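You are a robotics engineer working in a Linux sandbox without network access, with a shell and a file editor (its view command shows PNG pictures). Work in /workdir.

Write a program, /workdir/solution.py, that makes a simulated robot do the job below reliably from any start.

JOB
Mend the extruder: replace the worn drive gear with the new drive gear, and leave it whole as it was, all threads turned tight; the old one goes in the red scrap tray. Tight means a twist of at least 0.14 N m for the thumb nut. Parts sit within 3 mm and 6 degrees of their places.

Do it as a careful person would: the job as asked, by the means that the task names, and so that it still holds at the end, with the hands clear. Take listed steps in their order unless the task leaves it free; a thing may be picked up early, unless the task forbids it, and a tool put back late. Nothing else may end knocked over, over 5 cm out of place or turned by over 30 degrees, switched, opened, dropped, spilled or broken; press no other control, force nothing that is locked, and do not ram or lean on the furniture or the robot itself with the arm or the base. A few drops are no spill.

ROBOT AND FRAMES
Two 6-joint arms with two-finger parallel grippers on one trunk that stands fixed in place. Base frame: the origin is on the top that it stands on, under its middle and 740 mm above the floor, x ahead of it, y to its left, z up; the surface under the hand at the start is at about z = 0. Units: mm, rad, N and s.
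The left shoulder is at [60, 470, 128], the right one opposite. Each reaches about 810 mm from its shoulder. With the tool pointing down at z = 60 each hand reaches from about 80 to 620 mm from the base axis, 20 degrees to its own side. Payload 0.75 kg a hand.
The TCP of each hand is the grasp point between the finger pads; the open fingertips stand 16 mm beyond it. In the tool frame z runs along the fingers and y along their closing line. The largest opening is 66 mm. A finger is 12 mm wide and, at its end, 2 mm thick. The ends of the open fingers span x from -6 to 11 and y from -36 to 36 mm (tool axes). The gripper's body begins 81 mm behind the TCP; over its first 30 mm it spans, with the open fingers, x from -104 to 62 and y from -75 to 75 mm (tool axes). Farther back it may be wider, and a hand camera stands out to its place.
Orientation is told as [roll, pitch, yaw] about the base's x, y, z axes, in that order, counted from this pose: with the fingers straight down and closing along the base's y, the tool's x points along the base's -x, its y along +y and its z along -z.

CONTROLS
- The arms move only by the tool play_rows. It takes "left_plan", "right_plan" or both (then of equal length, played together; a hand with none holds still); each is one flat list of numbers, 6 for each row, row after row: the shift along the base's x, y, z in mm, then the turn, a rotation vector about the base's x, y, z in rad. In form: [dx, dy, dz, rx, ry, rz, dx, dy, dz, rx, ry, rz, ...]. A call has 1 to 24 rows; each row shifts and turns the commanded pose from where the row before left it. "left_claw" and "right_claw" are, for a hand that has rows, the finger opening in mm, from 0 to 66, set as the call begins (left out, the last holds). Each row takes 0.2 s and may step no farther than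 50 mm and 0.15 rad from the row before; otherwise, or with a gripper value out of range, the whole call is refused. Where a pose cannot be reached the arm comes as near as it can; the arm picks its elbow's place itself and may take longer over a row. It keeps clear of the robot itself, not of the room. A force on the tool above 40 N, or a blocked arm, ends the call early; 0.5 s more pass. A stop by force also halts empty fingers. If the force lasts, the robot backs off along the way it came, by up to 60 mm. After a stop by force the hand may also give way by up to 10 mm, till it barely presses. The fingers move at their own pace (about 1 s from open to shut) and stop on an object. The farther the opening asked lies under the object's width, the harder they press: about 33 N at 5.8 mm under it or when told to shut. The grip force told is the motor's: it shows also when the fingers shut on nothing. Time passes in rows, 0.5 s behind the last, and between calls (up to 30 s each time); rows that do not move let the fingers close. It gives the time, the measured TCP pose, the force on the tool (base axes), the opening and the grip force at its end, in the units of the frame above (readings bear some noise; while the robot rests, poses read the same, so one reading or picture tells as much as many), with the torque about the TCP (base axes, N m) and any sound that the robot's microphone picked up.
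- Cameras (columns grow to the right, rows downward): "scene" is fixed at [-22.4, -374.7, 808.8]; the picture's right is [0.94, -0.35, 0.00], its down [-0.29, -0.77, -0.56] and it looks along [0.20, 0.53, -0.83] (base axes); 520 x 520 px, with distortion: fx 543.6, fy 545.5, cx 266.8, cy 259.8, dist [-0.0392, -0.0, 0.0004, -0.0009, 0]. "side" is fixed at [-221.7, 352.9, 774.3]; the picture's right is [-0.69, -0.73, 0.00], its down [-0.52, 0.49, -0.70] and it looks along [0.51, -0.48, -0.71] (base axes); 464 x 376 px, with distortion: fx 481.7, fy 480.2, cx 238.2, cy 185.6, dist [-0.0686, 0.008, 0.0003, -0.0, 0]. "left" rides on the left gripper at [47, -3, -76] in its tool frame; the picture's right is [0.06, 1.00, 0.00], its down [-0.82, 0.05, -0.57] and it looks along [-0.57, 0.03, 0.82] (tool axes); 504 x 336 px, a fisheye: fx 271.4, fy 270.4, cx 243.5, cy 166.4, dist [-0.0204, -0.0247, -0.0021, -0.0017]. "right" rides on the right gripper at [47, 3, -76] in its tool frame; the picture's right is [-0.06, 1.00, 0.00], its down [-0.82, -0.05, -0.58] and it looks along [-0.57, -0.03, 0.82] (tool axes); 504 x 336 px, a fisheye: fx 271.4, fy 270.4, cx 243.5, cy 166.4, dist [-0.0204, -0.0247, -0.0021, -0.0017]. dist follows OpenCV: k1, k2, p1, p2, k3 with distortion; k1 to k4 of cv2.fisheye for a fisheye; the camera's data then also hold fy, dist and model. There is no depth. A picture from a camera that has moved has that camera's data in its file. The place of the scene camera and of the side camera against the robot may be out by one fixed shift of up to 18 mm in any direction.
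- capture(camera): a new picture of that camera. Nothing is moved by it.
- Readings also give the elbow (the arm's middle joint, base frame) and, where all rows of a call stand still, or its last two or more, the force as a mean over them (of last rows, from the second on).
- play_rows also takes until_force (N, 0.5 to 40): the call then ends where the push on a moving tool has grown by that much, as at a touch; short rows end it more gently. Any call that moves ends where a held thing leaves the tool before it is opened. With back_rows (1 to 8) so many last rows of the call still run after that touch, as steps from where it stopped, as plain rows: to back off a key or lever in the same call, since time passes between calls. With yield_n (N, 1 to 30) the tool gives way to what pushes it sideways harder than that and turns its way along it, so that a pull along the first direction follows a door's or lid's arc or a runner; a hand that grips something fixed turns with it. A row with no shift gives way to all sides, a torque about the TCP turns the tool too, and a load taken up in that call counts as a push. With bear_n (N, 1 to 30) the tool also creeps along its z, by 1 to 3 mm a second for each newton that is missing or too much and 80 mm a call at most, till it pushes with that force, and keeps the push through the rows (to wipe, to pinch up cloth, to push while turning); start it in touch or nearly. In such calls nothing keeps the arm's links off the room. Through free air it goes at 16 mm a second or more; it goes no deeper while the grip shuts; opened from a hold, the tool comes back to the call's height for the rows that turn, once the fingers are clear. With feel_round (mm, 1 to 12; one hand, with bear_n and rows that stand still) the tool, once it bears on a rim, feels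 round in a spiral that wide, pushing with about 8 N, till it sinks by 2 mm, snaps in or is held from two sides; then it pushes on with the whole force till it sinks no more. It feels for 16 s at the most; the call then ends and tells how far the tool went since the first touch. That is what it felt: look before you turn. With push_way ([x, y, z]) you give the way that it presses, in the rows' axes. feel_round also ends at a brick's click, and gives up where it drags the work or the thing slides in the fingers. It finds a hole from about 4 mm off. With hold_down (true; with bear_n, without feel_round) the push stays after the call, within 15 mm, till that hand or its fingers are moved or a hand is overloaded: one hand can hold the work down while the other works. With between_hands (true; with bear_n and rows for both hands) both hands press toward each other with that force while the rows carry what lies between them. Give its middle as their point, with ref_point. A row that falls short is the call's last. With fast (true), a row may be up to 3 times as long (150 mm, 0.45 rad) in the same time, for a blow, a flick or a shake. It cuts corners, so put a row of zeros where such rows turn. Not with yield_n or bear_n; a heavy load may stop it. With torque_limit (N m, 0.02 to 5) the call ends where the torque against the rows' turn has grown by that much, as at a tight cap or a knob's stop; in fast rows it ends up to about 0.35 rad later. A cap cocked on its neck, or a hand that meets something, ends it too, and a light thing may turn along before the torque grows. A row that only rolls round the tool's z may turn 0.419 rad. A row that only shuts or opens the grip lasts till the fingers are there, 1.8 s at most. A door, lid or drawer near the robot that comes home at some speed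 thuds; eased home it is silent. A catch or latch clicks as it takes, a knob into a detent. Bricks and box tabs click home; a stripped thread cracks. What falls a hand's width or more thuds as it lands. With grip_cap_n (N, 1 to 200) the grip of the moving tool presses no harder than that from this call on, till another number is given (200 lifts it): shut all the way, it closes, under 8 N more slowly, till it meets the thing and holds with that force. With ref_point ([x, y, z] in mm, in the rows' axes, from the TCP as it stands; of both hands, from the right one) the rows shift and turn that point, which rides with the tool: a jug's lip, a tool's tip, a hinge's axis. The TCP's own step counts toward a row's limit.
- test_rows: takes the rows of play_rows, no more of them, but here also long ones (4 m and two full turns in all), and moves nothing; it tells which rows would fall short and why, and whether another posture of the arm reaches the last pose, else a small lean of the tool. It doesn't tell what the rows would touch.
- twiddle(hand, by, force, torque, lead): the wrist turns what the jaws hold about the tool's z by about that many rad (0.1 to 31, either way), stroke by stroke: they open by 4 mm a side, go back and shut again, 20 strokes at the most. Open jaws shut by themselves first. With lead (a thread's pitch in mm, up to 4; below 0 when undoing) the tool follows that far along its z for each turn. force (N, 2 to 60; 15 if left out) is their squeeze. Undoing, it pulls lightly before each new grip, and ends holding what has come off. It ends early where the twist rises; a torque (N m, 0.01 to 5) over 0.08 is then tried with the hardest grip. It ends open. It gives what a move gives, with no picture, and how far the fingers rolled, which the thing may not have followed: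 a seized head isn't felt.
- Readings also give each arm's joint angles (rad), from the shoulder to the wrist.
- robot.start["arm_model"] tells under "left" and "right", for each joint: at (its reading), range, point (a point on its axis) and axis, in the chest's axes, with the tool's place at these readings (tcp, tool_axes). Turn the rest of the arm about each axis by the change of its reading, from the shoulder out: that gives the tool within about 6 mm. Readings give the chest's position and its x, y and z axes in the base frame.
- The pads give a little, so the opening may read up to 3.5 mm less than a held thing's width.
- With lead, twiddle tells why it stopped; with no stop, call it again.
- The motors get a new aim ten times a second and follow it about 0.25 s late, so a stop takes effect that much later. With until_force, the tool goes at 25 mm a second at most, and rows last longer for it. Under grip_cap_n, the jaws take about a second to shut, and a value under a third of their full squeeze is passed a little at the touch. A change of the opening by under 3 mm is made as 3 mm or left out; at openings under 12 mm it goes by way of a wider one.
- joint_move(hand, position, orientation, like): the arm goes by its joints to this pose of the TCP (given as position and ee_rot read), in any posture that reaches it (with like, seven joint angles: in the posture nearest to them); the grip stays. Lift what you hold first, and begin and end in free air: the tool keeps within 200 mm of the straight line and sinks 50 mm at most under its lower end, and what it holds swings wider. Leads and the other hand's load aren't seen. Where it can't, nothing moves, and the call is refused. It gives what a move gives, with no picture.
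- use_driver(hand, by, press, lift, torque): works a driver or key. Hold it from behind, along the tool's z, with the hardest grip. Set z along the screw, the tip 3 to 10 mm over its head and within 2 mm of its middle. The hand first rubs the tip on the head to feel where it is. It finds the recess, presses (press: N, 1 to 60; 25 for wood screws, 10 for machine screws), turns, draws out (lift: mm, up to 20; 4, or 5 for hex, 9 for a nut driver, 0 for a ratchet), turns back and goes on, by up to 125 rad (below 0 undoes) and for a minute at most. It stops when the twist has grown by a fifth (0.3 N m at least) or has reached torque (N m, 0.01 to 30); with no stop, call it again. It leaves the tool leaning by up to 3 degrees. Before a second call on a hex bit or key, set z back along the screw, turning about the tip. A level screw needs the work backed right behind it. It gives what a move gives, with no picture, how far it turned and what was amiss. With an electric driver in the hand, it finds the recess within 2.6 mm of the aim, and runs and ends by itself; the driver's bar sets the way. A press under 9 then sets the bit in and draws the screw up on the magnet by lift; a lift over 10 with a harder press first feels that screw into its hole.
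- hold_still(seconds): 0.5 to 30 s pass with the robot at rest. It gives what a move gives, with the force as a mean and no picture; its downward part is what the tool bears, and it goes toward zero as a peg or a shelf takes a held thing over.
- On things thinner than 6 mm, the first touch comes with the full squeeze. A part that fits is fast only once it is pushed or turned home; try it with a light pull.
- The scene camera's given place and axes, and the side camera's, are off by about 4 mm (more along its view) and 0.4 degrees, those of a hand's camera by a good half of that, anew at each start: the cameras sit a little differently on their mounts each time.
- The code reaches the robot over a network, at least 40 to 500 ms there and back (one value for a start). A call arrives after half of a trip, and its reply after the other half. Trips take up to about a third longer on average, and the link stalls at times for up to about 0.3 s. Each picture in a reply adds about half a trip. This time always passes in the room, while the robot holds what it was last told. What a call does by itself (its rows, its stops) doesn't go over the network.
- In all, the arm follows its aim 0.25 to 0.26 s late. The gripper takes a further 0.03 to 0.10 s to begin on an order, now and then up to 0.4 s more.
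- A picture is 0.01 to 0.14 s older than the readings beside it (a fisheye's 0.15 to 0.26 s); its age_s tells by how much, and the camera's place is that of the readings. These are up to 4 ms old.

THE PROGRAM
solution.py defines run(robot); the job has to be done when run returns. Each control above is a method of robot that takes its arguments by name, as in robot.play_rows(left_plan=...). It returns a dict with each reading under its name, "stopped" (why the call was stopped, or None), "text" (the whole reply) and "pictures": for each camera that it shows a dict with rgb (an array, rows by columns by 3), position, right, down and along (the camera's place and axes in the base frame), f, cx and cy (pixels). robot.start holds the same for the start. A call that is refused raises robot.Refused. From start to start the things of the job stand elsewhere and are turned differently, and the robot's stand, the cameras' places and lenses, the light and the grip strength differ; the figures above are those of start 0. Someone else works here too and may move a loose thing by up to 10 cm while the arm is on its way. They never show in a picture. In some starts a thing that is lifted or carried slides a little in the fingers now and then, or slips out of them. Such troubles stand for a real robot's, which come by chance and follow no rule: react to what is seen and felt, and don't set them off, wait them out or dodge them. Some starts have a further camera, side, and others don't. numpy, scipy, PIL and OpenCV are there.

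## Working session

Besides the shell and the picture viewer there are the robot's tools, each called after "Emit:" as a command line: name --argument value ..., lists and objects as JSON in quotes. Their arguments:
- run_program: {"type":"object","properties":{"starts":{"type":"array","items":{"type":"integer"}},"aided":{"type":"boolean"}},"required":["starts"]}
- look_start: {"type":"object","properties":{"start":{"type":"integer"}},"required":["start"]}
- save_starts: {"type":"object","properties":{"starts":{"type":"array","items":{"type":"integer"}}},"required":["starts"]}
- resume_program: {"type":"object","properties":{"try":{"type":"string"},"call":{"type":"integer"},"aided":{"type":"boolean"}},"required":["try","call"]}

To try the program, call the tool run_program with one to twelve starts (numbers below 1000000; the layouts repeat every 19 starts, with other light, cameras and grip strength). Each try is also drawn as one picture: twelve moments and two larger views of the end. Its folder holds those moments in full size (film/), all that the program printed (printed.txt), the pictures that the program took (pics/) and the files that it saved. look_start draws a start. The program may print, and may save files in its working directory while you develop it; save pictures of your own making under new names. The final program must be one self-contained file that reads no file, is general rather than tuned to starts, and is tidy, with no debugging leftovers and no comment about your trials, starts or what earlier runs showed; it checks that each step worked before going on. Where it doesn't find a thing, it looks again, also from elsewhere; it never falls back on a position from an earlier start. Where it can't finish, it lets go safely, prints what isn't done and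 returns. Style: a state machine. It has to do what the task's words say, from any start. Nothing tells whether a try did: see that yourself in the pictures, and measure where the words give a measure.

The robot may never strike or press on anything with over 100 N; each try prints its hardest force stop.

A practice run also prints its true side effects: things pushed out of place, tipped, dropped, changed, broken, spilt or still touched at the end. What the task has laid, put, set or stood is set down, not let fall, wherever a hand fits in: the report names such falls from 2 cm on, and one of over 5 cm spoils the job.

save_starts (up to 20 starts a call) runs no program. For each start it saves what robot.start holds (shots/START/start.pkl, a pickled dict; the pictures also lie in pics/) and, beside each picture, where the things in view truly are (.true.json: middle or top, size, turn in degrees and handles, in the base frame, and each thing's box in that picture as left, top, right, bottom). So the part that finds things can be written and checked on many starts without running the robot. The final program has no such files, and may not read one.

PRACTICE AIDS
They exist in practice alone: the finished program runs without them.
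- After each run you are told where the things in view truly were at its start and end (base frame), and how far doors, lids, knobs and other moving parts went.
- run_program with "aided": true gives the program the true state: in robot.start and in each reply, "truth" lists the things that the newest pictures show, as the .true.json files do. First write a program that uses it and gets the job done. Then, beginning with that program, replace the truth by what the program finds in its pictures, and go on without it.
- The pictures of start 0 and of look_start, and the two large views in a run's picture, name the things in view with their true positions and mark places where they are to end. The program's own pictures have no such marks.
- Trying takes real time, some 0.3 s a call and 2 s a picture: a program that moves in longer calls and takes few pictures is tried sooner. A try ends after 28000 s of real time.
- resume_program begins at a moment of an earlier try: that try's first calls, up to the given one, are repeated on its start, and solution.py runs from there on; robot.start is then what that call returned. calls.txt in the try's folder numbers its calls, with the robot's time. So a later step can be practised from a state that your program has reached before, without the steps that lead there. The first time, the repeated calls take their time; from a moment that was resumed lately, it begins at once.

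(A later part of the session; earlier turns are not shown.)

```bash
cd /workdir; cat src/p30*.py
```

```text
# ---------------------------------------------------------------- the arms

class Trouble(Exception):
    """A step did not work out."""


class Chain:
    """The kinematics of one arm."""

    JOINTS = [0, 1, 3, 4, 5, 6]

    def __init__(self, model, chest):
        self.zero = np.array(model["at"], float)[self.JOINTS]
        self.limits = np.array(model["range"], float)[self.JOINTS]
        self.points = place(chest, np.array(model["point"], float)[self.JOINTS])
        self.axes = unit(np.array(model["axis"], float)[self.JOINTS]) @ chest[:3, :3].T
        self.tool = chest @ pose(model["tcp"], nearest_rotation(np.array(model["tool_axes"], float).T))
        self.shoulder = self.points[1]
        self.spin = np.sign(self.axes[5] @ self.tool[:3, 2])

    def forward(self, angles):
        """The tool's pose and its Jacobian."""
        T, axes, points = np.eye(4), [], []
        turns = turn(self.axes * (angles - self.zero)[:, None])
        for axis, point, rotation in zip(self.axes, self.points, turns):
            axes.append(T[:3, :3] @ axis)
            points.append(place(T, point))
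            T = T @ pose(point - rotation @ point, rotation)
        T = T @ self.tool
        return T, np.c_[np.cross(axes, T[:3, 3] - np.array(points)), axes].T

    def solve(self, T, angles):
        """The joint angles for a pose, found from those given; None if it is out of reach."""
        angles = np.array(angles, float)
        for _ in range(60):
            now, jacobian = self.forward(angles)
            step = np.linalg.lstsq(jacobian, difference(T, now), rcond=None)[0]
            angles += step * min(1.0, 0.3 / max(np.abs(step[:5]).max(), 1e-9))
            angles[:5] = np.clip(angles[:5], self.limits[:5, 0] + 0.02, self.limits[:5, 1] - 0.02)
            if np.abs(step).max() < 1e-6:
                angles[5] = wrap(angles[5])
                return angles
        return None


class Gauge:
    """A Kalman filter for the extruder's place (x, y, yaw) and for each arm's errors:
    six joint offsets, the play in each joint, and a shift."""

    SLOTS = {"left": np.arange(3, 18), "right": np.arange(18, 33)}
    OFFSETS = np.array([1.2, 0.9, 1.2, 2.5, 2.2, 3.0]) * DEG
    PLAY = np.array([3.0, 2.0, 2.0, 3.0, 3.0, 8.0]) * 1e-3

    def __init__(self):
        self.state = np.zeros(33)
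        self.spread = np.diag(np.r_[15, 15, 8 * DEG, np.tile(np.r_[self.OFFSETS, self.PLAY, 1.5, 1.5, 1.5], 2)] ** 2)

    def site(self, state=None):
        x, y, yaw = (self.state if state is None else state)[:3]
        return pose((x, y, 0), yaw_turn(yaw))

    def errors(self, side, state=None):
        own = (self.state if state is None else state)[self.SLOTS[side]]
        return own[:6] + own[6:12], own[12:]

    def joints_moved(self, side, change):
        slots = self.SLOTS[side][6:12]
        kept = np.ones(33)
        kept[slots] = np.exp(-np.abs(change) / 0.02)
        self.state *= kept
        self.spread *= np.outer(kept, kept)
        self.spread[slots, slots] += (1 - kept[slots] ** 2) * self.PLAY ** 2

    def loosen(self, side):
        slots = self.SLOTS[side][12:]
        self.spread[slots, slots] += 0.25 ** 2

    def update(self, slopes, before, after, change):
        """Takes in a measurement that has shifted a predicted quantity and narrowed its covariance."""
        gain = self.spread @ slopes.T @ np.linalg.inv(before)
        self.state += gain @ change
        self.spread -= gain @ (before - after) @ gain.T


class Hand:
    """One arm with its gripper and camera. Poses are true ones: the readings, put right by the gauge."""

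    ROLL_LIMIT = 2.75
    POSTURES = np.array([(-3.0, 3.0), (-1.8, 1.2), (0.45, 2.9), (-1.7, 1.7), (0.5, 2.15), (-ROLL_LIMIT, ROLL_LIMIT)])
    SAG = np.array([0, 17, 13, 0, 0, 0]) * 1e-3 / 400
    FRICTION = np.array([5, 0.5, 0, 0.5, 0.7, 4]) * 1e-3
    LOAD_FRICTION = np.array([0, 10, 11, 0, 0, 0]) * 1e-3 / 400

    def __init__(self, robot, side, gauge):
        self.robot, self.side, self.gauge = robot, side, gauge
        self.sign = 1 if side == "left" else -1
        self.yaw = -self.sign * np.pi / 2
        self.home = down((230, self.sign * 330, 230), self.yaw)
        start = robot.start
        chest = pose(start["chest position"], nearest_rotation(np.array(start["chest axes"], float).T))
        self.chain = Chain(start["arm_model"][side], chest)
        self.angles = np.array(start[side + "_joint angles"], float)[Chain.JOINTS]
        self.note(start)
        self.bias, self.stickiness = np.zeros((2, 6))
        self.unreached, self.fell_short = [], False
        self.restart_from_reading()
        self.told_mount = inverse(self.read_pose) @ View(start["pictures"][side]).told
        self.mount, self.mount_agreement = self.told_mount, 0.0
        slopes = np.zeros((3, 33))
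        slopes[:, Gauge.SLOTS[side][:6]] = self.chain.forward(self.angles)[1][:3]
        before = slopes @ gauge.spread @ slopes.T
        gauge.update(slopes, before, np.linalg.inv(np.linalg.inv(before) + np.eye(3) / 25), np.zeros(3))

    # -- readings

    def note(self, reply):
        side = self.side
        rotation = Rotation.from_euler("xyz", reply[side + "_ee_rot"]).as_matrix() @ TOOL_DOWN
        self.read_pose = pose(reply[side + "_position"], rotation)
        self.joint_reading = [float(a) for a in reply[side + "_joint angles"]]
        self.opening, self.squeeze = reply[side + "_opening"], reply[side + "_finger_force"]
        self.force, self.moment = np.array(reply[side + "_contact_force"]), np.array(reply[side + "_moment"])
        self.stopped, self.text = reply["stopped"], reply["text"]
        self.take_angles(self.read_pose, np.array(self.joint_reading)[Chain.JOINTS])

    def take_angles(self, read_pose, near):
        angles = self.chain.solve(read_pose, near)
        angles = near if angles is None else angles
        self.gauge.joints_moved(self.side, angles - self.angles)
        self.angles = angles

    def tool(self, state=None):
        offsets, shift = self.gauge.errors(self.side, state)
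        return pose(shift) @ self.chain.forward(self.angles + offsets)[0]

    def wrist(self):
        """The last joint's angle, counted about the tool's z."""
        return self.angles[5] * self.chain.spin

    def twist(self):
        """The torque against a forward roll, the wrist's own friction included."""
        return -self.moment @ self.read_pose[:3, 2]

    def angles_for(self, T):
        offsets, shift = self.gauge.errors(self.side)
        angles = self.chain.solve(pose(-shift) @ T, self.angles)
        if angles is None:
            raise Trouble("a pose is out of the %s arm's reach" % self.side)
        angles -= offsets
        angles[5] = wrap(angles[5])
        return angles

    def reaches(self, *poses):
        """Whether the arm takes these poses clear of its own foot, of its joints' ends and of a straight wrist,
        and has not failed at them before."""
        misses = [difference(T, failed) for T in poses for failed in self.unreached]
        if any(np.linalg.norm(miss[:3]) < 45 and np.linalg.norm(miss[3:]) < 0.2 for miss in misses):
            return False
        if min(ARM_FOOT.distance(place(T, GRIPPER_BODY) - self.chain.shoulder) for T in poses) < 0:
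            return False
        try:
            postures = np.array([self.angles_for(T) for T in poses])
        except Trouble:
            return False
        return np.all((postures > self.POSTURES[:, 0]) & (postures < self.POSTURES[:, 1]))

    # -- motion

    def play(self, commands, opening=None, **options):
        """Sends the commanded poses as rows."""
        self.fell_short = False
        for first in range(0, len(commands), 24):
            rows = []
            for command in commands[first:first + 24]:
                rows += [float(v) for v in difference(command, self.command)]
                self.command = command
            arguments = dict(options, **{self.side + "_plan": rows})
            if opening is not None:
                arguments[self.side + "_claw"] = float(opening)
            self.note(self.robot.play_rows(**arguments))
            self.fell_short |= "out of reach" in self.text
            if self.stopped:
                self.restart_from_reading()
                return

    def restart_from_reading(self):
        """After a stop the robot holds the tool about where it has got to."""
        self.aim = self.angles + self.lead(self.angles, 0)
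        self.command, self.in_step = self.chain.forward(self.aim)[0], False

    def get_in_step(self):
        """Pins the robot's command, which rows only change, to a known pose. For free air only."""
        if not self.in_step:
            euler = Rotation.from_matrix(self.command[:3, :3] @ TOOL_DOWN).as_euler("xyz")
            self.note(self.robot.joint_move(hand=self.side, position=[float(v) for v in self.command[:3, 3]],
                                            orientation=[float(v) for v in euler], like=self.joint_reading))
            self.in_step = True

    def lead(self, angles, way):
        """How far each joint's aim has to lie ahead of it, against weight and friction."""
        lever = self.chain.forward(angles)[1][2]
        friction = np.maximum(self.FRICTION + self.LOAD_FRICTION * np.abs(lever) + self.stickiness, 0)
        return self.SAG * lever + self.bias + way * friction

    def stretch(self, first, last, pace):
        """Commanded poses along a straight, eased line between two sets of joint angles."""
        roll = (last[5] - first[5]) * self.chain.spin
        start = self.chain.forward(first)[0]
        way = difference(self.chain.forward(np.r_[last[:5], first[5]])[0], start)
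        rows = max(np.linalg.norm(way[:3]) / pace, (np.linalg.norm(way[3:]) + abs(roll)) / 0.14, 0.1)
        count = int(np.ceil(1.57 * rows))
        shares = (1 - np.cos(np.pi * np.arange(1, count + 1) / count)) / 2
        return [moved(start, way * s) @ pose(rotation=yaw_turn(roll * s)) for s in shares]

    def move(self, *targets, pace=40, free=True, opening=None):
        """Goes through the targets in straight lines. A free move is one that is to touch nothing;
        what it misses by is learnt from."""
        commands, angles, aim = [], self.angles, self.aim
        for target in targets:
            goal = self.angles_for(target)
            way = np.sign(goal - angles) * (np.abs(goal - angles) > 1e-3)
            taut = angles + self.lead(angles, 0.8 * way)
            if np.any((taut - aim) * way > 6e-3) and np.abs(goal - angles).max() > 0.01:
                commands += self.stretch(aim, taut, 40)
                aim = taut
            commands += self.stretch(aim, goal + self.lead(goal, way), pace)
            angles, aim = goal, goal + self.lead(goal, way)
        self.aim = aim
        self.play(commands, opening)
        if self.stopped:
            raise Trouble("the %s arm was stopped: %s" % (self.side, self.stopped))
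        if np.linalg.norm(self.miss(targets[-1]) / (22, 22, 22, 0.15, 0.15, 0.15)) > 1:
            self.unreached.append(targets[-1])
            if self.fell_short:
                self.restart_from_reading()
            raise Trouble("the %s arm did not get where it was sent" % self.side)
        if free:
            miss = np.clip(angles - self.angles, -0.012, 0.012)
            self.bias += np.array([0.6, 0.6, 0.6, 0.8, 0.8, 0.7]) * miss
            self.stickiness += np.array([0.1, 0.12, 0.12, 0.02, 0.02, 0.05]) * miss * way

    def awkwardness(self, T):
        """How far, in rad, a pose is turned from the hand's usual yaw."""
        return abs(wrap(np.arctan2(-T[0, 1], T[1, 1]) - self.yaw))

    def miss(self, target):
        return difference(target, self.tool())

    def settle(self, target, across=0.7, along=1.2, tries=5):
        """Repeats small moves until the readings agree with the target."""
        for _ in range(tries):
            miss = self.miss(target)
            if np.hypot(*miss[:2]) < across and abs(miss[2]) < along and np.linalg.norm(miss[3:]) < 0.8 * DEG:
                return
            self.move(target, pace=4)
            if np.linalg.norm(self.miss(target)[:3]) > 9:
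                raise Trouble("something holds the %s arm back" % self.side)

    def feel(self, target, step, slack, line=UP):
        """Goes to the target along the line in short steps; False as soon as something holds the tool back.
        Friction alone leaves it behind too, so it takes `slack` millimetres together with a force, or more without."""
        length = self.miss(target)[:3] @ line
        ahead = np.sign(length) * line
        for rest in np.linspace(length, 0, int(np.ceil(abs(length) / step)) + 1)[1:]:
            stage = pose(-rest * line) @ target
            self.move(stage, pace=4, free=False)
            if self.miss(stage)[:3] @ ahead > slack + 3 * (self.force @ ahead > -4):
                return False
        return True

    def seek_hole(self):
        """Bears down lightly and feels round until what the fingers hold sinks."""
        below = self.chain.forward(self.angles_for(raised(self.tool(), -10)))[0]
        way = unit(below[:3, 3] - self.read_pose[:3, 3])
        self.play([self.command] * 2, bear_n=4, feel_round=3, push_way=[float(v) for v in way])
        if not self.stopped:
            self.play([pose(way * depth) @ self.command for depth in (2, 4, 6)], until_force=1)
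        self.restart_from_reading()

    def relax(self):
        """Takes the push off whatever the tool touches."""
        first, self.aim = self.aim, self.angles + self.lead(self.angles, 0)
        self.play(self.stretch(first, self.aim, 20))

    def lift(self, height):
        target = raised(self.tool(), height)
        self.move(target, pace=6, free=False)
        if self.fell_short:
            self.restart_from_reading()
            self.move(target, pace=6, free=False)

    def roll(self, angle, pace=0.4, **options):
        """Turns the last joint alone."""
        count, start = max(1, int(np.ceil(abs(angle) / pace))), self.command
        self.aim = self.aim + np.r_[np.zeros(5), angle * self.chain.spin]
        self.play([start @ pose(rotation=yaw_turn(angle * (i + 1) / count)) for i in range(count)], **options)

    def grip(self, opening):
        self.play([self.command], opening)

    # -- sight

    def look(self):
        """Takes a picture, after a pause because pictures are older than the readings beside them."""
        self.note(self.robot.hold_still(seconds=0.5))
        view = View(self.robot.capture(camera=self.side)["pictures"][self.side])
        self.take_angles(view.told @ inverse(self.told_mount), self.angles)
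        for side in (1, -1):
            for corners in (BLADE, KNUCKLE):
                view.mask(place(inverse(self.mount), finger_points(filled(corners), side, self.opening)), 4)
        return view

    def camera(self, state=None):
        return self.tool(state) @ self.mount

    def finger_covers(self):
        return [(Hull(finger_points(corners, side, self.opening)), inverse(self.mount))
                for side in (1, -1) for corners in (BLADE, KNUCKLE)]

    def find_mount(self):
        """Measures where the camera sits against the fingers; gives how well the best view so far agrees."""
        view, outline, told = self.look(), FingerOutline(self.opening), inverse(self.told_mount)
        for shift in product((0, -4, 4, -8, 8), (0, -3, 3, -6, 6), (0, -4, 4, -8, 8)):
            fit = refine(view, outline, pose(shift) @ told, told, doubt(2.5, 0.25, np.eye(3)),
                         (12, 8, 5, 3, 2, 2), self.told_mount[:3, 3])
            if fit.agreement > self.mount_agreement + 0.01:
                self.mount, self.mount_agreement = inverse(fit.seen), fit.agreement
        return self.mount_agreement

    def sight_extruder(self, view, shape, covers, reach=8, needed=0.45):
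        """Fits the extruder in a view from this hand and, if it agrees, corrects the gauge."""
        gauge, pivot = self.gauge, pose((0, 0, 50))
        gauge.loosen(self.side)

        def seen(state):
            return inverse(self.camera(state)) @ gauge.site(state) @ pivot

        expected, slopes = seen(gauge.state), np.zeros((6, 33))
        for i in np.r_[0:3, Gauge.SLOTS[self.side]]:
            slopes[:, i] = difference(seen(gauge.state + 1e-5 * np.eye(33)[i]), expected) / 1e-5
        before = slopes @ gauge.spread @ slopes.T + np.linalg.inv(doubt(0.15, 0.08, np.eye(3)))
        fit = fit_shape(view, shape, expected @ inverse(pivot), np.linalg.inv(before), reach, covers, pivot[:3, 3])
        if fit.agreement > needed:
            after = np.linalg.inv(np.linalg.inv(before) + 0.3 * fit.information)
            gauge.update(slopes, before, after, difference(fit.seen @ pivot, expected))
        return fit.agreement if fit.agreement > needed else 0.0
```

```bash
cd /workdir; cat src/p10*.py; cat dev/z_dev.py dev/x_drop.py dev/off.py dev/resume.sh dev/ed.py
```

```text
# ---------------------------------------------------------------- pictures

def ramp(value, low, high):
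    return np.clip((value - low) / (high - low), 0, 1)


class View:
    """One picture with its lens; `told` is the camera's pose as the robot gives it."""

    def __init__(self, picture):
        self.rgb = np.asarray(picture["rgb"], np.float32)
        self.height, self.width = self.rgb.shape[:2]
        self.focal = np.array([picture["f"], picture.get("fy", picture["f"])], float)
        self.centre = np.array([picture["cx"], picture["cy"]], float)
        self.dist = np.asarray(picture.get("dist", np.zeros(5)), float)
        self.fisheye = picture.get("model") == "fisheye"
        axes = np.c_[picture["right"], picture["down"], picture["along"]]
        self.told = pose(picture["position"], nearest_rotation(axes))
        self.smooth = cv2.GaussianBlur(self.rgb, (0, 0), 0.6)
        rows, columns = np.mgrid[:self.height, :self.width]
        self.hidden = self.fisheye & (np.hypot(columns - self.centre[0], rows - self.centre[1]) > 0.98 * self.focal[0])
        self.masked = np.zeros((self.height, self.width), np.float32)
        self.colours = self.colour_maps()

    def project(self, X):
        X = np.atleast_2d(X)
        k = self.dist
        if self.fisheye:
            r = np.hypot(X[:, 0], X[:, 1]) + 1e-12
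            angle = np.minimum(np.arctan2(r, X[:, 2]), 1.3)
            a2 = angle * angle
            flat = X[:, :2] * (angle * (1 + a2 * (k[0] + a2 * (k[1] + a2 * (k[2] + a2 * k[3])))) / r)[:, None]
        else:
            x, y = (X[:, :2] / np.maximum(X[:, 2:], 1e-6)).T
            r2 = np.minimum(x * x + y * y, 1.5)
            s = 1 + r2 * (k[0] + r2 * (k[1] + r2 * k[4]))
            flat = np.c_[x * s + 2 * k[2] * x * y + k[3] * (r2 + 2 * x * x),
                         y * s + k[2] * (r2 + 2 * y * y) + 2 * k[3] * x * y]
        return flat * self.focal + self.centre

    def rays(self, pixels):
        flat = (np.atleast_2d(np.asarray(pixels, float)) - self.centre) / self.focal
        k = self.dist
        if self.fisheye:
            r = np.linalg.norm(flat, axis=1) + 1e-12
            angle = r.copy()
            for _ in range(8):
                a2 = np.minimum(angle * angle, 1.7)
                angle = r / (1 + a2 * (k[0] + a2 * (k[1] + a2 * (k[2] + a2 * k[3]))))
            return np.c_[flat * (np.sin(angle) / r)[:, None], np.cos(angle)]
        plain = cv2.undistortPoints(flat[:, None], np.eye(3), k)[:, 0]
        return unit(np.c_[plain, np.ones(len(plain))])

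    def sample(self, image, pixels):
        """Bilinear samples of an image at an (n, m, 2) array of pixels."""
        at = np.asarray(pixels, np.float32)
        return cv2.remap(image, at[..., 0], at[..., 1], cv2.INTER_LINEAR, borderMode=cv2.BORDER_REPLICATE)

    def shows(self, pixels, margin=3):
        u, v = np.round(pixels).astype(int).T
        inside = (u >= margin) & (v >= margin) & (u < self.width - margin) & (v < self.height - margin)
        return inside & ~self.hidden[np.clip(v, 0, self.height - 1), np.clip(u, 0, self.width - 1)]

    def colour_maps(self):
        """How much each pixel looks like each material, from 0 to 1."""
        log = np.log(self.smooth + 10)
        red, green, blue = log[..., 0], log[..., 1], log[..., 2]
        light = np.log(self.smooth.max(axis=2) + 10)
        mat = (blue - red > -0.08) & (blue - red < 0.55) & (light > np.percentile(light, 35))
        self.mat = np.median(log[mat] if mat.sum() > 500 else log.reshape(-1, 3), axis=0)
        rg, bg = red - green, blue - green
        bright, glare = light - self.mat.max(), ramp(self.smooth[..., 0], 243, 253)
        bluer, plain = blue - red - (self.mat[2] - self.mat[0]), ramp(-np.abs(red - blue), -0.5, -0.3)
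        return {
            "blue": ramp(bluer, 0.2, 0.55) * ramp(bg, 0.15, 0.3),
            "red": ramp(rg, 0.3, 0.6) * ramp(bg, -0.45, -0.25),
            "orange": np.maximum(ramp(rg, 0.1, 0.25) * ramp(-bg, 0.15, 0.35), glare * ramp(red - blue, 0.15, 0.33)),
            "gold": ramp(-bg, 0.15, 0.45) * ramp(-rg, -0.55, -0.35),
            "teal": ramp(-rg, 0.3, 0.55) * ramp(-bg, -0.25, -0.1),
            "black": 1.5 * ramp(-bright, -0.2, 1.2),
            "hole": -bright,
            "white": 1.2 * plain * ramp(bright, -0.4, 0.6),
            "chalk": plain * (0.84 * ramp(bright, -0.4, 0.6) + ramp(-bluer, 0.03, 0.2) * ramp(bright, -1.1, -0.7)),
        }

    def mask(self, points, margin):
        """Keeps the convex outline of these points, in the camera's frame, out of top views."""
        outline = cv2.convexHull(self.project(points).astype(np.int32))
        cv2.fillConvexPoly(self.masked, outline, 1.0)
        cv2.polylines(self.masked, [outline], True, 1.0, 2 * margin + 1)

    def bare(self):
        """1 where the picture shows the plain mat, else 0."""
        log = np.log(cv2.GaussianBlur(self.rgb, (0, 0), 1.0) + 10) - self.mat
        light = log.mean(axis=2)
        tint = np.linalg.norm(log - light[..., None], axis=2)
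        edge = np.hypot(*[np.abs(cv2.Sobel(log, -1, i, 1 - i)).max(axis=2) for i in (0, 1)]) / 8
        return ((light > -0.7) & (light < 0.45) & (tint < 0.12) & (edge < 0.025)).astype(np.float32)


class TopView:
    """A picture laid flat on a level plane over the bench."""

    CELL = 2.0
    GRID = np.stack(np.meshgrid(np.arange(-80, 560, CELL), np.arange(-460, 460, CELL), indexing="ij"), axis=-1)

    def __init__(self, view, camera, height):
        points = np.dstack([self.GRID, np.full(self.GRID.shape[:2], height)]).reshape(-1, 3)
        local = place(inverse(camera), points)
        pixels = view.project(local)
        inside = (view.shows(pixels) & (unit(local)[:, 2] > 0.5)).reshape(self.GRID.shape[:2])
        self.view, self.pixels = view, pixels.reshape(self.GRID.shape)
        self.steepness = ((camera[2, 3] - height) / np.linalg.norm(local, axis=1)).reshape(inside.shape)
        self.seen = inside & (self.steepness > 0.42) & (view.sample(view.masked, self.pixels) == 0)

    def of(self, image):
        return self.view.sample(image, self.pixels) * self.seen

    @classmethod
    def cells(cls, points):
        index = np.round((np.asarray(points)[..., :2] - cls.GRID[0, 0]) / cls.CELL).astype(int)
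        return tuple(np.moveaxis(np.clip(index, 0, np.array(cls.GRID.shape[:2]) - 1), -1, 0))

    @classmethod
    def round(cls, point, radius):
        return np.linalg.norm(cls.GRID - point[:2], axis=2) < radius

    @classmethod
    def mean(cls, image, radius, inner=-1):
        """The mean over a disc, or a ring, round each cell."""
        span = np.arange(-np.ceil(radius / cls.CELL), np.ceil(radius / cls.CELL) + 1) * cls.CELL
        distance = np.hypot(*np.meshgrid(span, span))
        kernel = ((distance <= radius) & (distance > inner)).astype(np.float32)
        return cv2.filter2D(image.astype(np.float32), -1, kernel / kernel.sum())

    @classmethod
    def peaks(cls, image, least, count):
        image = cv2.GaussianBlur(image.astype(np.float32), (0, 0), 1.0)
        found = np.argwhere((image == ndimage.maximum_filter(image, 9)) & (image > least))
        return [cls.GRID[i, j] for i, j in sorted(found, key=lambda cell: -image[cell[0], cell[1]])[:count]]


# ---------------------------------------------------------------- shapes

class Shape:
    """A rigid thing made of boxes (material, x0, x1, y0, y1, z0, z1), upright rods
    (material, x, y, radius, z0, z1) and round marks on level faces (material, x, y, radius, z).
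    Solids of the material "cover" only hide what lies behind them."""

    def __init__(self, boxes=(), rods=(), marks=(), spacing=1.2):
        self.boxes, self.rods, self.marks, self.spacing = list(boxes), list(rods), list(marks), spacing
        self.materials = [solid[0] for solid in self.boxes + self.rods + self.marks]
        self.box_array = np.array([b[1:] for b in self.boxes], float).reshape(-1, 3, 2)
        self.rod_array = np.array([r[1:] for r in self.rods], float).reshape(-1, 5)
        self.fixed_edges = None

    def __add__(self, other):
        return Shape(self.boxes + other.boxes, self.rods + other.rods, self.marks + other.marks, self.spacing)

    def shifted(self, x, y, z):
        return Shape([(m, a + x, b + x, c + y, d + y, e + z, f + z) for m, a, b, c, d, e, f in self.boxes],
                     [(m, a + x, b + y, r, e + z, f + z) for m, a, b, r, e, f in self.rods],
                     [(m, a + x, b + y, r, e + z) for m, a, b, r, e in self.marks], self.spacing)

    def line(self, a, b):
        a, b = np.asarray(a, float), np.asarray(b, float)
        count = max(1, int(np.linalg.norm(b - a) / self.spacing))
        points = a + (b - a) * ((np.arange(count) + 0.5) / count)[:, None]
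        return np.c_[points, np.tile(unit(b - a), (count, 1))]

    def circle(self, x, y, radius, z):
        angle = np.linspace(0, 2 * np.pi, max(16, int(2 * np.pi * radius / self.spacing)), endpoint=False)
        c, s, one = np.cos(angle), np.sin(angle), np.ones_like(angle)
        return np.c_[x + radius * c, y + radius * s, z * one, -s, c, 0 * one]

    def edges(self, eye):
        """Points and tangents, as rows of six, along every edge and outline seen from `eye`."""
        if self.fixed_edges is None:
            found = [self.circle(*mark[1:]) for mark in self.marks]
            for box, limits in zip(self.boxes, self.box_array):
                for axis in range(3 if box[0] != "cover" else 0):
                    for i in (0, 1):
                        for j in (0, 1):
                            ends = np.zeros((2, 3))
                            ends[:, axis] = limits[axis]
                            ends[:, (axis + 1) % 3] = limits[(axis + 1) % 3, i]
                            ends[:, (axis + 2) % 3] = limits[(axis + 2) % 3, j]
                            found.append(self.line(*ends))
            for material, x, y, radius, low, high in self.rods:
                if material != "cover":
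                    found += [self.circle(x, y, radius, low), self.circle(x, y, radius, high)]
            self.fixed_edges = found
        found = list(self.fixed_edges)
        for material, x, y, radius, low, high in self.rods:
            distance = np.hypot(eye[0] - x, eye[1] - y)
            if material != "cover" and distance > radius * 1.2:
                for sign in (-1, 1):
                    angle = np.arctan2(eye[1] - y, eye[0] - x) + sign * np.arccos(radius / distance)
                    u, v = x + radius * np.cos(angle), y + radius * np.sin(angle)
                    found.append(self.line((u, v, low), (u, v, high)))
        return np.vstack(found)

    def distance(self, points):
        """How far the nearest of the points lies outside the shape; below 0 if inside."""
        gaps = [np.abs(points[:, None] - self.box_array.mean(axis=2)) - np.ptp(self.box_array, axis=2) / 2]
        for _, x, y, radius, low, high in self.rods:
            across = np.hypot(points[:, 0] - x, points[:, 1] - y) - radius
            along = np.abs(points[:, 2] - (low + high) / 2) - (high - low) / 2
            gaps.append(np.c_[across, along, np.minimum(across, 0)][:, None])
        gaps = np.concatenate(gaps, axis=1)
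        return (np.linalg.norm(np.maximum(gaps, 0), axis=2) + np.minimum(gaps.max(axis=2), 0)).min()

    def cast(self, eye, rays):
        """For each ray: the distance to the first hit, the solid (-1 for none) and its face."""
        count = len(rays)
        safe = np.where(np.abs(rays) < 1e-9, 1e-9, rays)
        reach, faces = [np.full((count, 1), 1e8)], [np.zeros((count, 1), int)]
        if self.boxes:
            t = (self.box_array[None] - eye[None, None, :, None]) / safe[:, None, :, None]
            enter, leave = np.minimum(t[..., 0], t[..., 1]), np.maximum(t[..., 0], t[..., 1]).min(axis=2)
            first = enter.max(axis=2)
            reach.append(np.where((first < leave) & (first > 0), first, 1e9))
            faces.append(enter.argmax(axis=2))
        if self.rods:
            x, y, radius, low, high = self.rod_array.T
            dx, dy = eye[0] - x, eye[1] - y
            a = safe[:, :1] ** 2 + safe[:, 1:2] ** 2
            b = safe[:, :1] * dx + safe[:, 1:2] * dy
            root = b * b - a * (dx * dx + dy * dy - radius ** 2)
            half = np.sqrt(np.maximum(root, 0))
            t0, t1 = (low - eye[2]) / safe[:, 2:], (high - eye[2]) / safe[:, 2:]
            wall, cap = (-b - half) / a, np.minimum(t0, t1)
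            first, leave = np.maximum(wall, cap), np.minimum((-b + half) / a, np.maximum(t0, t1))
            reach.append(np.where((root > 0) & (first < leave) & (first > 0), first, 1e9))
            faces.append(np.where(cap > wall, 2, 3))
        reach, faces = np.hstack(reach), np.hstack(faces)
        column, rows = reach.argmin(axis=1), np.arange(count)
        distance, face, solid = reach[rows, column], faces[rows, column], column - 1
        hit = eye + rays * distance[:, None]
        for i, (_, x, y, radius, z) in enumerate(self.marks):
            on = (np.abs(hit[:, 2] - z) < 0.05) & (np.hypot(hit[:, 0] - x, hit[:, 1] - y) < radius)
            solid[on] = len(self.boxes) + len(self.rods) + i
        return distance, solid, face


class Hull:
    """A convex body that hides what lies behind it."""

    def __init__(self, corners):
        self.planes = ConvexHull(corners).equations

    def cast(self, eye, rays):
        slope = rays @ self.planes[:, :3].T
        t = -(self.planes[:, :3] @ eye + self.planes[:, 3]) / np.where(np.abs(slope) < 1e-9, 1e-9, slope)
        enter, leave = np.where(slope < 0, t, 0).max(axis=1), np.where(slope >= 0, t, 1e9).min(axis=1)
        return (np.where(enter < leave, enter, 1e9),)


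class Outline:
    """The edges of a shape that a camera should see, with the materials on their two sides."""

    def __init__(self, view, shape, seen, covers=()):
        back = inverse(seen)
        eye = back[:3, 3]
        edges = shape.edges(eye)
        pixels, normals = pixel_normals(view, seen, edges)
        keep = view.shows(pixels) & (place(seen, edges[:, :3])[:, 2] > 10)
        edges, pixels, normals = edges[keep], pixels[keep], normals[keep]
        own = np.linalg.norm(edges[:, :3] - eye, axis=1)
        keep = shape.cast(eye, unit(edges[:, :3] - eye))[0] > own - 0.4
        edges, pixels, normals, own = edges[keep], pixels[keep], normals[keep], own[keep]
        names = np.array(shape.materials + ["ground"])
        sides, keep = [], np.ones(len(edges), bool)
        for offset in (-0.4, 0.4, -2.4, 2.4):
            rays = view.rays(pixels + offset * normals)
            distance, solid, face = shape.cast(eye, rays @ back[:3, :3].T)
            sides.append((names[solid], face, distance))
            for cover, where in covers:
                local = inverse(where)
                wide = view.rays(pixels + 1.5 * offset * normals) @ local[:3, :3].T
                keep &= cover.cast(local[:3, 3], wide)[0] > own + 1

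        def alike(a, b):
            return (a[0] == b[0]) & (a[1] == b[1])
< truncated lines 286-345 >

    def __init__(self, seen, information, agreement, count):
        self.seen, self.information, self.agreement, self.count = seen, information, agreement, count


def doubt(shift, tilt, axes):
    """Information matrix for deviations (mm, degrees) that are given along the columns of `axes`."""
    sigma = np.r_[np.broadcast_to(shift, 3), np.broadcast_to(tilt, 3) * DEG]
    both = np.kron(np.eye(2), axes)
    return both @ np.diag(sigma ** -2.0) @ both.T


def refine(view, outline, start, expected, prior, radii, pivot=(0, 0, 0)):
    """Pulls an outline onto the picture's edges, held back by the prior round the expected pose."""
    shift = pose(pivot)
    current, expected = start @ shift, expected @ shift
    information, trust, offset = prior, np.zeros(1), np.zeros(1)
    count = len(outline.edges)
    for radius in radii if count >= 8 else ():
        seen = current @ inverse(shift)
        pixels, normals = pixel_normals(view, seen, outline.edges)
        offset, trust = match_edges(view, outline, pixels, normals, radius)
        slopes = pose_slopes(view, seen, outline.edges[:, :3], pixels, normals, current[:3, 3])
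        step = np.zeros(6)
        for scale in (0.6 * radius, 0.35 * radius, 0.25 * radius):
            scale = max(scale, 0.5)
            weight = outline.weights * trust / (1 + ((offset - slopes @ step) / scale) ** 2) ** 2 / (2 * scale) ** 2
            information = slopes.T @ (slopes * weight[:, None])
            step = np.linalg.solve(information + prior,
                                   slopes.T @ (weight * offset) + prior @ difference(expected, current))
        current, offset = moved(current, step), offset - slopes @ step
    agreement = np.average(ramp(trust, 0.1, 0.5) * (np.abs(offset) < 1.0), weights=outline.weights) if count >= 8 else 0.0
    return Fit(current @ inverse(shift), information, agreement, count)


def best_shifts(view, outline, seen, reach, count):
    """The shifts in the picture, up to `reach` pixels, at which the outline lies best on edges."""
    pixels, normals = pixel_normals(view, seen, outline.edges)
    span = np.arange(-reach, reach + 0.01, 1.0)
    grid = np.stack(np.meshgrid(span, span), axis=-1)
    total = np.zeros(grid.shape[:2])
    stride = max(1, len(pixels) // 250)
    images = dict(view.colours, any=view.smooth)
    for i in range(0, len(pixels), stride):
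        at = grid + pixels[i]
        score, known = 0, False
        for sign, material in ((-1, outline.before[i]), (1, outline.after[i])):
            if material in images and outline.before[i] != outline.after[i]:
                score = score + sign * (view.sample(images[material], at + 1.5 * normals[i])
                                        - view.sample(images[material], at - 1.5 * normals[i]))
                known = True
        size = np.linalg.norm(view.sample(view.smooth, at + normals[i]) - view.sample(view.smooth, at - normals[i]), axis=2)
        total += outline.weights[i] * (0.5 * size / (size + 20) + (np.clip(score, -0.3, 0.7) if known else 0))
    total = cv2.GaussianBlur(total, (0, 0), 1.0)
    peaks = np.argwhere(total == ndimage.maximum_filter(total, 5))
    peaks = sorted(peaks, key=lambda p: -total[p[0], p[1]])[:count]
    return [grid[r, c] for r, c in peaks]


def fit_shape(view, shape, expected, prior, reach=0, covers=(), pivot=(0, 0, 0)):
    """Finds a shape near its expected pose in the camera's frame, searching `reach` pixels round;
    a wide search also tries it turned a little."""
    starts, middle = [], place(expected, pivot)
    for spin in (0, -8, 8) if reach > 20 else (0,):
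        start = expected @ pose(rotation=yaw_turn(spin * DEG))
        outline = Outline(view, shape, start, covers)
        shifts = best_shifts(view, outline, start, reach, 2) if reach and len(outline.edges) >= 8 else [0]
        starts += [pose(view.rays(view.project(middle) + shift)[0] * np.linalg.norm(middle) - middle) @ start
                   for shift in shifts]
    fits = []
    for start in starts:
        rough = refine(view, Outline(view, shape, start, covers) if reach else outline,
                       start, expected, prior, (6, 5, 4, 3) if reach > 8 else (4, 3), pivot)
        fits.append(refine(view, Outline(view, shape, rough.seen, covers),
                           rough.seen, expected, prior, (3, 2, 2), pivot))
    return max(fits, key=lambda fit: fit.agreement)


# ---------------------------------------------------------------- development hooks (not in the final file)
import pickle, time, inspect, os, re
np.set_printoptions(suppress=True, linewidth=220, precision=2)
_LOG = open('log.txt', 'w') if os.environ.get('NOLOG') is None else open('/dev/null', 'w')
_N = {'call': 0, 'pic': 0, 'fit': 0, 't': 0}
_STOP = [1e9]
class Halt(BaseException): pass
def say(*a): print('[%d %.0f]' % (_N['call'], _N['t']), *a, file=_LOG, flush=True)
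def six(d): return np.r_[d[:3], d[3:] / DEG]
class Spy:
    def __init__(s, r): s.r = r; s.start = r.start; s.Refused = r.Refused; s.truth = None
    def __getattr__(s, n):
        f = getattr(s.r, n)
        def g(**k):
            rep = f(**k); _N['call'] += 1; _N['t'] = rep.get('t', _N['t'])
            if n == 'hold_still': pass
            if n == 'capture':
                _N['pic'] += 1; s.truth = rep.get('truth')
                for p in rep['pictures'].values(): p['id'] = _N['call']; p['truth'] = s.truth
            if rep.get('stopped'): say('STOPPED', rep['stopped'])
            for line in rep.get('text', '').split('\n'):
                if any(w in line for w in ('sound', 'heard', 'click', 'thud', 'crack', 'short', 'slid')): say('TEXT', line[:200])
            return rep
        return g
_vi = View.__init__
def _vinit(s, p):
    _vi(s, p); s.picture = p; s.saved = False
View.__init__ = _vinit
def keep(view):
    if not view.saved:
        p = dict(view.picture); p['rgb'] = cv2.imencode('.png', np.asarray(p['rgb'], np.uint8))[1]
        pickle.dump(p, open('v%04d.pkl' % p.get('id', 0), 'wb')); view.saved = True
_fs = fit_shape
def fit_shape(view, shape, expected, prior, reach=0, covers=(), pivot=(0, 0, 0)):
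    fit = _fs(view, shape, expected, prior, reach, covers, pivot)
    if _N.get('quiet'): return fit
    keep(view); _N['fit'] += 1
    name = ([k for k, v in SHAPES.items() if v is shape] + ['frame' if len(shape.boxes) > 6 else 'other'])[0]
    sh = lambda s: ('S', s.boxes, s.rods, s.marks, s.spacing) if isinstance(s, Shape) else ('H', s.planes)
    pickle.dump((view.picture.get('id', 0), name, sh(shape), expected, prior, reach, [(sh(c), w) for c, w in covers], pivot, fit.seen, fit.agreement), open('fits.pkl', 'ab'))
    say('  fit', _N['fit'], name, 'ag %.2f n %d' % (fit.agreement, fit.count), 'moved', six(difference(fit.seen @ pose(pivot), expected @ pose(pivot))).round(1))
    return fit
_mv = Hand.move
def _move(s, *t, **k):
    _mv(s, *t, **k); say('  move', s.side[0], inspect.stack()[1].function, t[-1][:3, 3].round(1), 'miss', six(s.miss(t[-1])).round(1), 'F', s.force, 'op', s.opening)
Hand.move = _move
_gr = Hand.grip
def _grip(s, o):
    _gr(s, o); say('  grip', o, '->', s.opening, s.squeeze, 'F', s.force)
Hand.grip = _grip
_ro = Hand.roll
def _roll(s, a, *b, **k):
    q = s.wrist(); _ro(s, a, *b, **k); say('  roll %.2f got %.2f' % (a, s.wrist() - q), k, 'at', s.tool()[:3, 3].round(1), 'F', s.force, 'M', s.moment, 'op', s.opening)
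Hand.roll = _roll
import zlib, copy, io
class _P(pickle.Pickler):
    def persistent_id(s, o):
        if isinstance(o, type) and o.__name__ in ('Job', 'Hand', 'Gauge', 'Chain', 'Part', 'Bench', 'Shape'): return o.__name__
        if isinstance(o, Spy): return 'robot'
        for k, v in SHAPES.items():
            if o is v: return 'shape ' + k
def dump(job, name):
    b = job.bench; v = b.bare_votes, b.votes
    try:
        b.bare_votes, b.votes = [x.astype(np.float16) for x in v]
        f = io.BytesIO(); _P(f, 2).dump(job)
        open('job_%04d_%s.z' % (_N['call'], name), 'wb').write(zlib.compress(f.getvalue()))
    except Exception as e: say('dump failed', e)
    b.bare_votes, b.votes = v
def undump(data, robot):
    class _U(pickle.Unpickler):
        def persistent_load(s, n): return robot if n == 'robot' else SHAPES[n[6:]] if n.startswith('shape ') else globals()[n]
    job = _U(io.BytesIO(zlib.decompress(data))).load()
    b = job.bench; b.bare_votes, b.votes = b.bare_votes.astype(float), b.votes.astype(float)
    for h in job.hands: h.__dict__.setdefault('unreached', [])
    b.__dict__.setdefault('tray_vagueness', 300)
    if 'fixtures' not in b.__dict__: b.fixtures = b.unknown()
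    for p in b.parts: p.shape = SHAPES[p.kind]; p.__dict__.setdefault('tried', []); p.__dict__.setdefault('span', p.width); p.__dict__.pop('opening', 0); p.colour = Part.KINDS[p.kind][0]; p.__dict__.setdefault('in_doubt', p.kind == 'gear')
    return job
def _state(name):
    f = getattr(Job, name)
    def g(s, *a):
        p = s.part
        if _N['call'] > _STOP[0]: raise Halt()
        say('STATE', name, p and (p.name, p.where))
        if name not in ('recover', 'finish', 'give_up', 'prepare', 'locate', 'survey'): dump(s, name)
        try: return f(s, *a)
        except Exception as e:
            say('TROUBLE', name, type(e).__name__, e); print('T@%d %s: %s' % (_N['call'], name, re.sub('the .* arm was stopped: (stopped in row)?', '', str(e))[:60])); raise
    g.__name__ = name; setattr(Job, name, g)
for _n in 'prepare locate survey search search_tray unscrew lift_off pick_up make_room set_down scrap fit screw_on check_seat inspect recover finish give_up'.split():
    if hasattr(Job, _n): _state(_n)
_ch = Job.check_hold
def _check(s, p, *a):
    _ch(s, p, *a); say('  hold', p.name, p.centre().round(1), 'lean %.1f' % (upright_lean(p.pose) / DEG))
Job.check_hold = _check
_is = Job.is_seated
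def _seated(s, p):
    r = _is(s, p); say('  seated', p.name, r, p.offset); return r
Job.is_seated = _seated
_sh = Hand.seek_hole
def _seek(s):
    a = s.tool()[:3, 3]; _sh(s); say('  seek went', s.tool()[:3, 3] - a, 'F', s.force)
Hand.seek_hole = _seek
_fl = fit_loose
def fit_loose(view, camera, part, T, covers, reach, **k):
    _N['quiet'] = reach < 16
    r = _fl(view, camera, part, T, covers, reach, **k); _N['quiet'] = False; return r
_sp = Bench.spot
def _spot(s, view, camera, covers, part, *a):
    r = _sp(s, view, camera, covers, part, *a); keep(view)
    say('  spot', part.name, a, 'view', view.picture.get('id'), None if r[0] is None else (place(r[0], part.middle).round(1), r[0][:3, 2].round(2)), '%.2f' % r[1]); return r
Bench.spot = _spot
_nt = Bench.note_tray
def _notetray(s, view, camera, *a):
    r = _nt(s, view, camera, *a)
    if a: keep(view); pickle.dump(camera, open('cam%04d.pkl' % view.picture.get('id', 0), 'wb')); say('  tray', r, s.tray is not None and s.tray[:2, 3])
    return r
Bench.note_tray = _notetray
_cs = Job.check_side
def _side(part, signs):
    say('  side', part.name, part.in_doubt, [(bool(a), round(float(b), 2), bool(c)) for a, b, c in signs]); _cs(part, signs)
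Job.check_side = staticmethod(_side)
_gi = Job.grip_on
def _gripon(s, hand, part, T):
    if s.robot.truth and not part.is_on_post():
        t = min(s.robot.truth, key=lambda t: np.linalg.norm(np.array(t.get('centre', (1e3, 0, 0))) - place(T, part.middle)))
        say('  TRUE', t['name'], t['centre'], t.get('tilt'), 'thought', place(T, part.middle).round(1), round(np.degrees(np.arccos(np.clip(T[2, 2], -1, 1)))))
    _gi(s, hand, part, T)
Job.grip_on = _gripon
_fi = Job.finish
def _finish(s):
    _fi(s)
    T = {}
    for n in ('scene', 'side', 'left', 'right'):
        if n in s.robot.start['pictures']:
            for t in s.robot.capture(camera=n).get('truth') or []: T[t['name'], tuple(t.get('centre', ()))] = t
    bad = [(t['name'], t['tilt']) for t in T.values() if t.get('tilt', 0) > 3 and any(w in t['name'] for w in ('new', 'sink', 'fan', 'nut'))]
    if bad: print('TILTED', bad)
_finish.__name__ = 'finish'; Job.finish = _finish
_run = run
def run(robot):
    try:
        if 'RESUME' in globals():
            import base64
            _N['call'] = RESUME[0]; job = undump(base64.b64decode(RESUME[2]), Spy(robot)); job.prepare = getattr(job, RESUME[1])
            _STOP[0] = RESUME[3]; job.run()
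        else: _run(Spy(robot))
    except Halt: pass
    except Exception:
        import traceback; t = traceback.format_exc(); say(t); print('CRASH', ' | '.join(l.strip() for l in t.strip().split('\n')[-5:] if '~~' not in l and '^^' not in l)[-330:])

import inspect as _insp
_DROP = {'rng': None, 'job': None, 'left': None, 'n': 0}
_ji = Job.__init__
def _jinit(s, robot):
    _ji(s, robot); _DROP['job'] = s; _DROP['rng'] = np.random.default_rng(int(abs(robot.start['left_position'][0] * 1e3 + robot.start['right_position'][1] * 10)))
Job.__init__ = _jinit; Job.MOST_TROUBLES = 40; Job.MOST_STEPS = 500
_pl = Hand.play
def _play(s, commands, opening=None, **o):
    job, rng = _DROP['job'], _DROP['rng']; part = job and job.held_by(s)
    names = [f.function for f in _insp.stack()[1:5]]
    if part and 'travel' in names and len(commands) > 8 and _DROP['n'] < DROPS and rng.random() < CHANCE:
        m = int(len(commands) * rng.uniform(*WHEN)); m = min(max(m, 1), len(commands) - 3); _DROP['n'] += 1
        _pl(s, commands[:m]); _pl(s, commands[m:m + 3], min(66, s.opening + 14)); s.restart_from_reading(); s.grip(0)
        s.stopped = 'DROP ' + part.name; say('DROP', part.name, s.tool()[:3, 3]); return
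    _pl(s, commands, opening, **o)
Hand.play = _play
_rc = Job.recover
def _recover(s):
    if len(s.troubles) > 3 and len(set(s.troubles[-4:])) == 1: print('HALT'); raise Halt()
    return _rc(s)
Job.recover = _recover
"""offline: load a dumped Job"""
import os,sys,glob,runpy
os.environ['NOLOG']='1'
_s=''.join(open(f).read() for f in sorted(glob.glob('/workdir/src/p[0-9]*.py')))+open('/workdir/dev/z_dev.py').read()
open('/tmp/_off.py','w').write(_s); exec(compile(_s,'/tmp/_off.py','exec'),globals())
def loadjob(run,call):
    return undump(open(sorted(glob.glob('/workdir/runs/%s/job_%04d_*.z'%(run,call)))[-1],'rb').read(),None)
#!/bin/bash
# resume.sh run call [calls to run] [extra]: builds solution.py to go on from the state dumped at that call
cd /workdir; f=$(ls runs/$1/job_$(printf %04d $2)_*.z | tail -1); n=${f##*job_????_}; n=${n%.z}
echo "RESUME = ($2, '$n', '$(base64 -w0 $f)', $2 + ${3:-100000})" > /tmp/_resume.py; [ -n "$4" ] && cat $4 >> /tmp/_resume.py
dev/build.sh dev /tmp/_resume.py; echo $f
def rep(f,a,b,n=1):
    f='/workdir/'+f if '/' in f else [p for p in __import__('glob').glob('/workdir/src/'+f+'*')][0]
    s=open(f).read(); assert s.count(a)==n,(f,s.count(a),a[:60]); open(f,'w').write(s.replace(a,b))
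def between(f,a,z,b):
    f='/workdir/'+f if '/' in f else [p for p in __import__('glob').glob('/workdir/src/'+f+'*')][0]
    s=open(f).read(); assert s.count(a)==1,(f,s.count(a),a[:60]); i=s.index(a); j=s.index(z,i+1) if z else len(s); open(f,'w').write(s[:i]+b+s[j:])
```

```bash
cd /workdir; ls; ls -d runs/* 2>/dev/null | tail -15; cat dev/lg.sh dev/states.sh dev/views.py dev/t_map.py; df -h /workdir | tail -1
```

```text
dev
pics
runs
shots
solution.py
src
start0
runs/030_start110
runs/030_start111
runs/030_start28
runs/030_start37
runs/031_start106
runs/032_start106
runs/032_start112
runs/032_start113
runs/032_start114
runs/032_start115
runs/032_start116
runs/032_start117
runs/032_start118
runs/032_start119
runs/032_start120
#!/bin/bash
# lg.sh run_start from to
awk -v a=$2 -v b=$3 '{c=substr($1,2)+0; if ($1 ~ /^\[/ && c>=a && c<=b) print}' /workdir/runs/$1/log.txt | sed -e 's/\[ */[/g' -e 's/  */ /g' -e 's/ \]/]/g' -e 's/\([0-9]\)\. /\1 /g' -e 's/\([0-9]\)\.\]/\1]/g' -e 's/ [0-9]*\] / /' -e 's/^\[//' | cut -c1-${W:-150}
#!/bin/bash
grep -E "STATE|DROP [a-z]" /workdir/runs/$1/log.txt | grep -v TROUBLE | awk -v a=${2:-0} -v b=${3:-99999} '{c=substr($1,2)+0; if(c>=a&&c<=b){$1="";$2="";printf "%d:%s ", c, $0}}' | sed -e "s/[(),']//g" -e 's/thumb //g' -e 's/STATE//g' -e 's/  */ /g' -e 's/: /:/g'; echo
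"""views.py run:id[:name] ... -> /tmp/v.png with truth marks"""
import sys,pickle,cv2,numpy as np
ims=[]
for a in sys.argv[1:]:
    run,ids,*name=a.split(':')
    for i in ids.split(','):
        p=pickle.load(open('/workdir/runs/%s/v%04d.pkl'%(run,int(i)),'rb')); im=cv2.imdecode(p['rgb'],1)[...,::-1].copy()
        cv2.putText(im,'%s %s'%(run[4:],i),(5,15),0,.5,(0,255,255),1); ims.append(im)
        if name: print(run,i,[(t['name'],t.get('centre'),t.get('tilt')) for t in p['truth'] or [] if name[0] in t['name']])
n=2 if len(ims)<5 else 3
while len(ims)%n: ims.append(ims[0]*0)
cv2.imwrite('/tmp/v.png',np.vstack([np.hstack(ims[i:i+n]) for i in range(0,len(ims),n)]))
import sys; sys.path.insert(0,'/workdir/dev')
from off import *
def mapimg(j,S=2):
    b=j.bench; im=np.zeros(TopView.GRID.shape[:2]+(3,),np.uint8); im[b.bare()]=(90,110,130); im[b.unknown()]=(200,60,60)
    im[(b.backdrop()>0)]//=2; im[(b.backdrop()>0),1]+=60
    room=b.free_room()
    im[room>35.4+8]=(120,170,120); im[room>35.4+16]=(120,220,120)
    h=j.worker
    im=cv2.resize(im,None,fx=S,fy=S,interpolation=cv2.INTER_NEAREST)
    def px(p): c=TopView.cells(p); return int(c[1]*S),int(c[0]*S)
    for p in b.loose_parts(): cv2.circle(im,px(p.centre()),int(p.radius/2*S),(255,255,0),1)
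    cv2.circle(im,px(j.gauge.state[:2]),30,(0,0,255),1); cv2.circle(im,px(np.zeros(2)),23*S,(255,255,255),1)
    for h in j.hands:
        for x in range(100,340,12):
            for y in range(-336,340,12):
                if h is j.worker and h.reaches(down((x,y,138),h.yaw),down((x,y,18),h.yaw)): cv2.circle(im,px(np.array([x,y])),1,(0,0,0),-1)
    return im[::-1,::-1]
if __name__=='__main__':
    ims=[]
    for run,c in (('027_start37',390),('027_start27',996)):
        j=loadjob(run,c); print(j.worker.side,j.part.hand.side,j.gauge.state[:3],[(p.name,p.centre().round()) for p in j.bench.loose_parts()],j.bench.tray[:2,3], np.degrees(resting_lean(j.part.pose)[0]),resting_lean(j.part.pose)[1])
        ims.append(mapimg(j)[120:])
    cv2.imwrite('/tmp/v.png',np.vstack(ims)[...,::-1])
/dev/vda        252G  9.9G   72G  13% /
```

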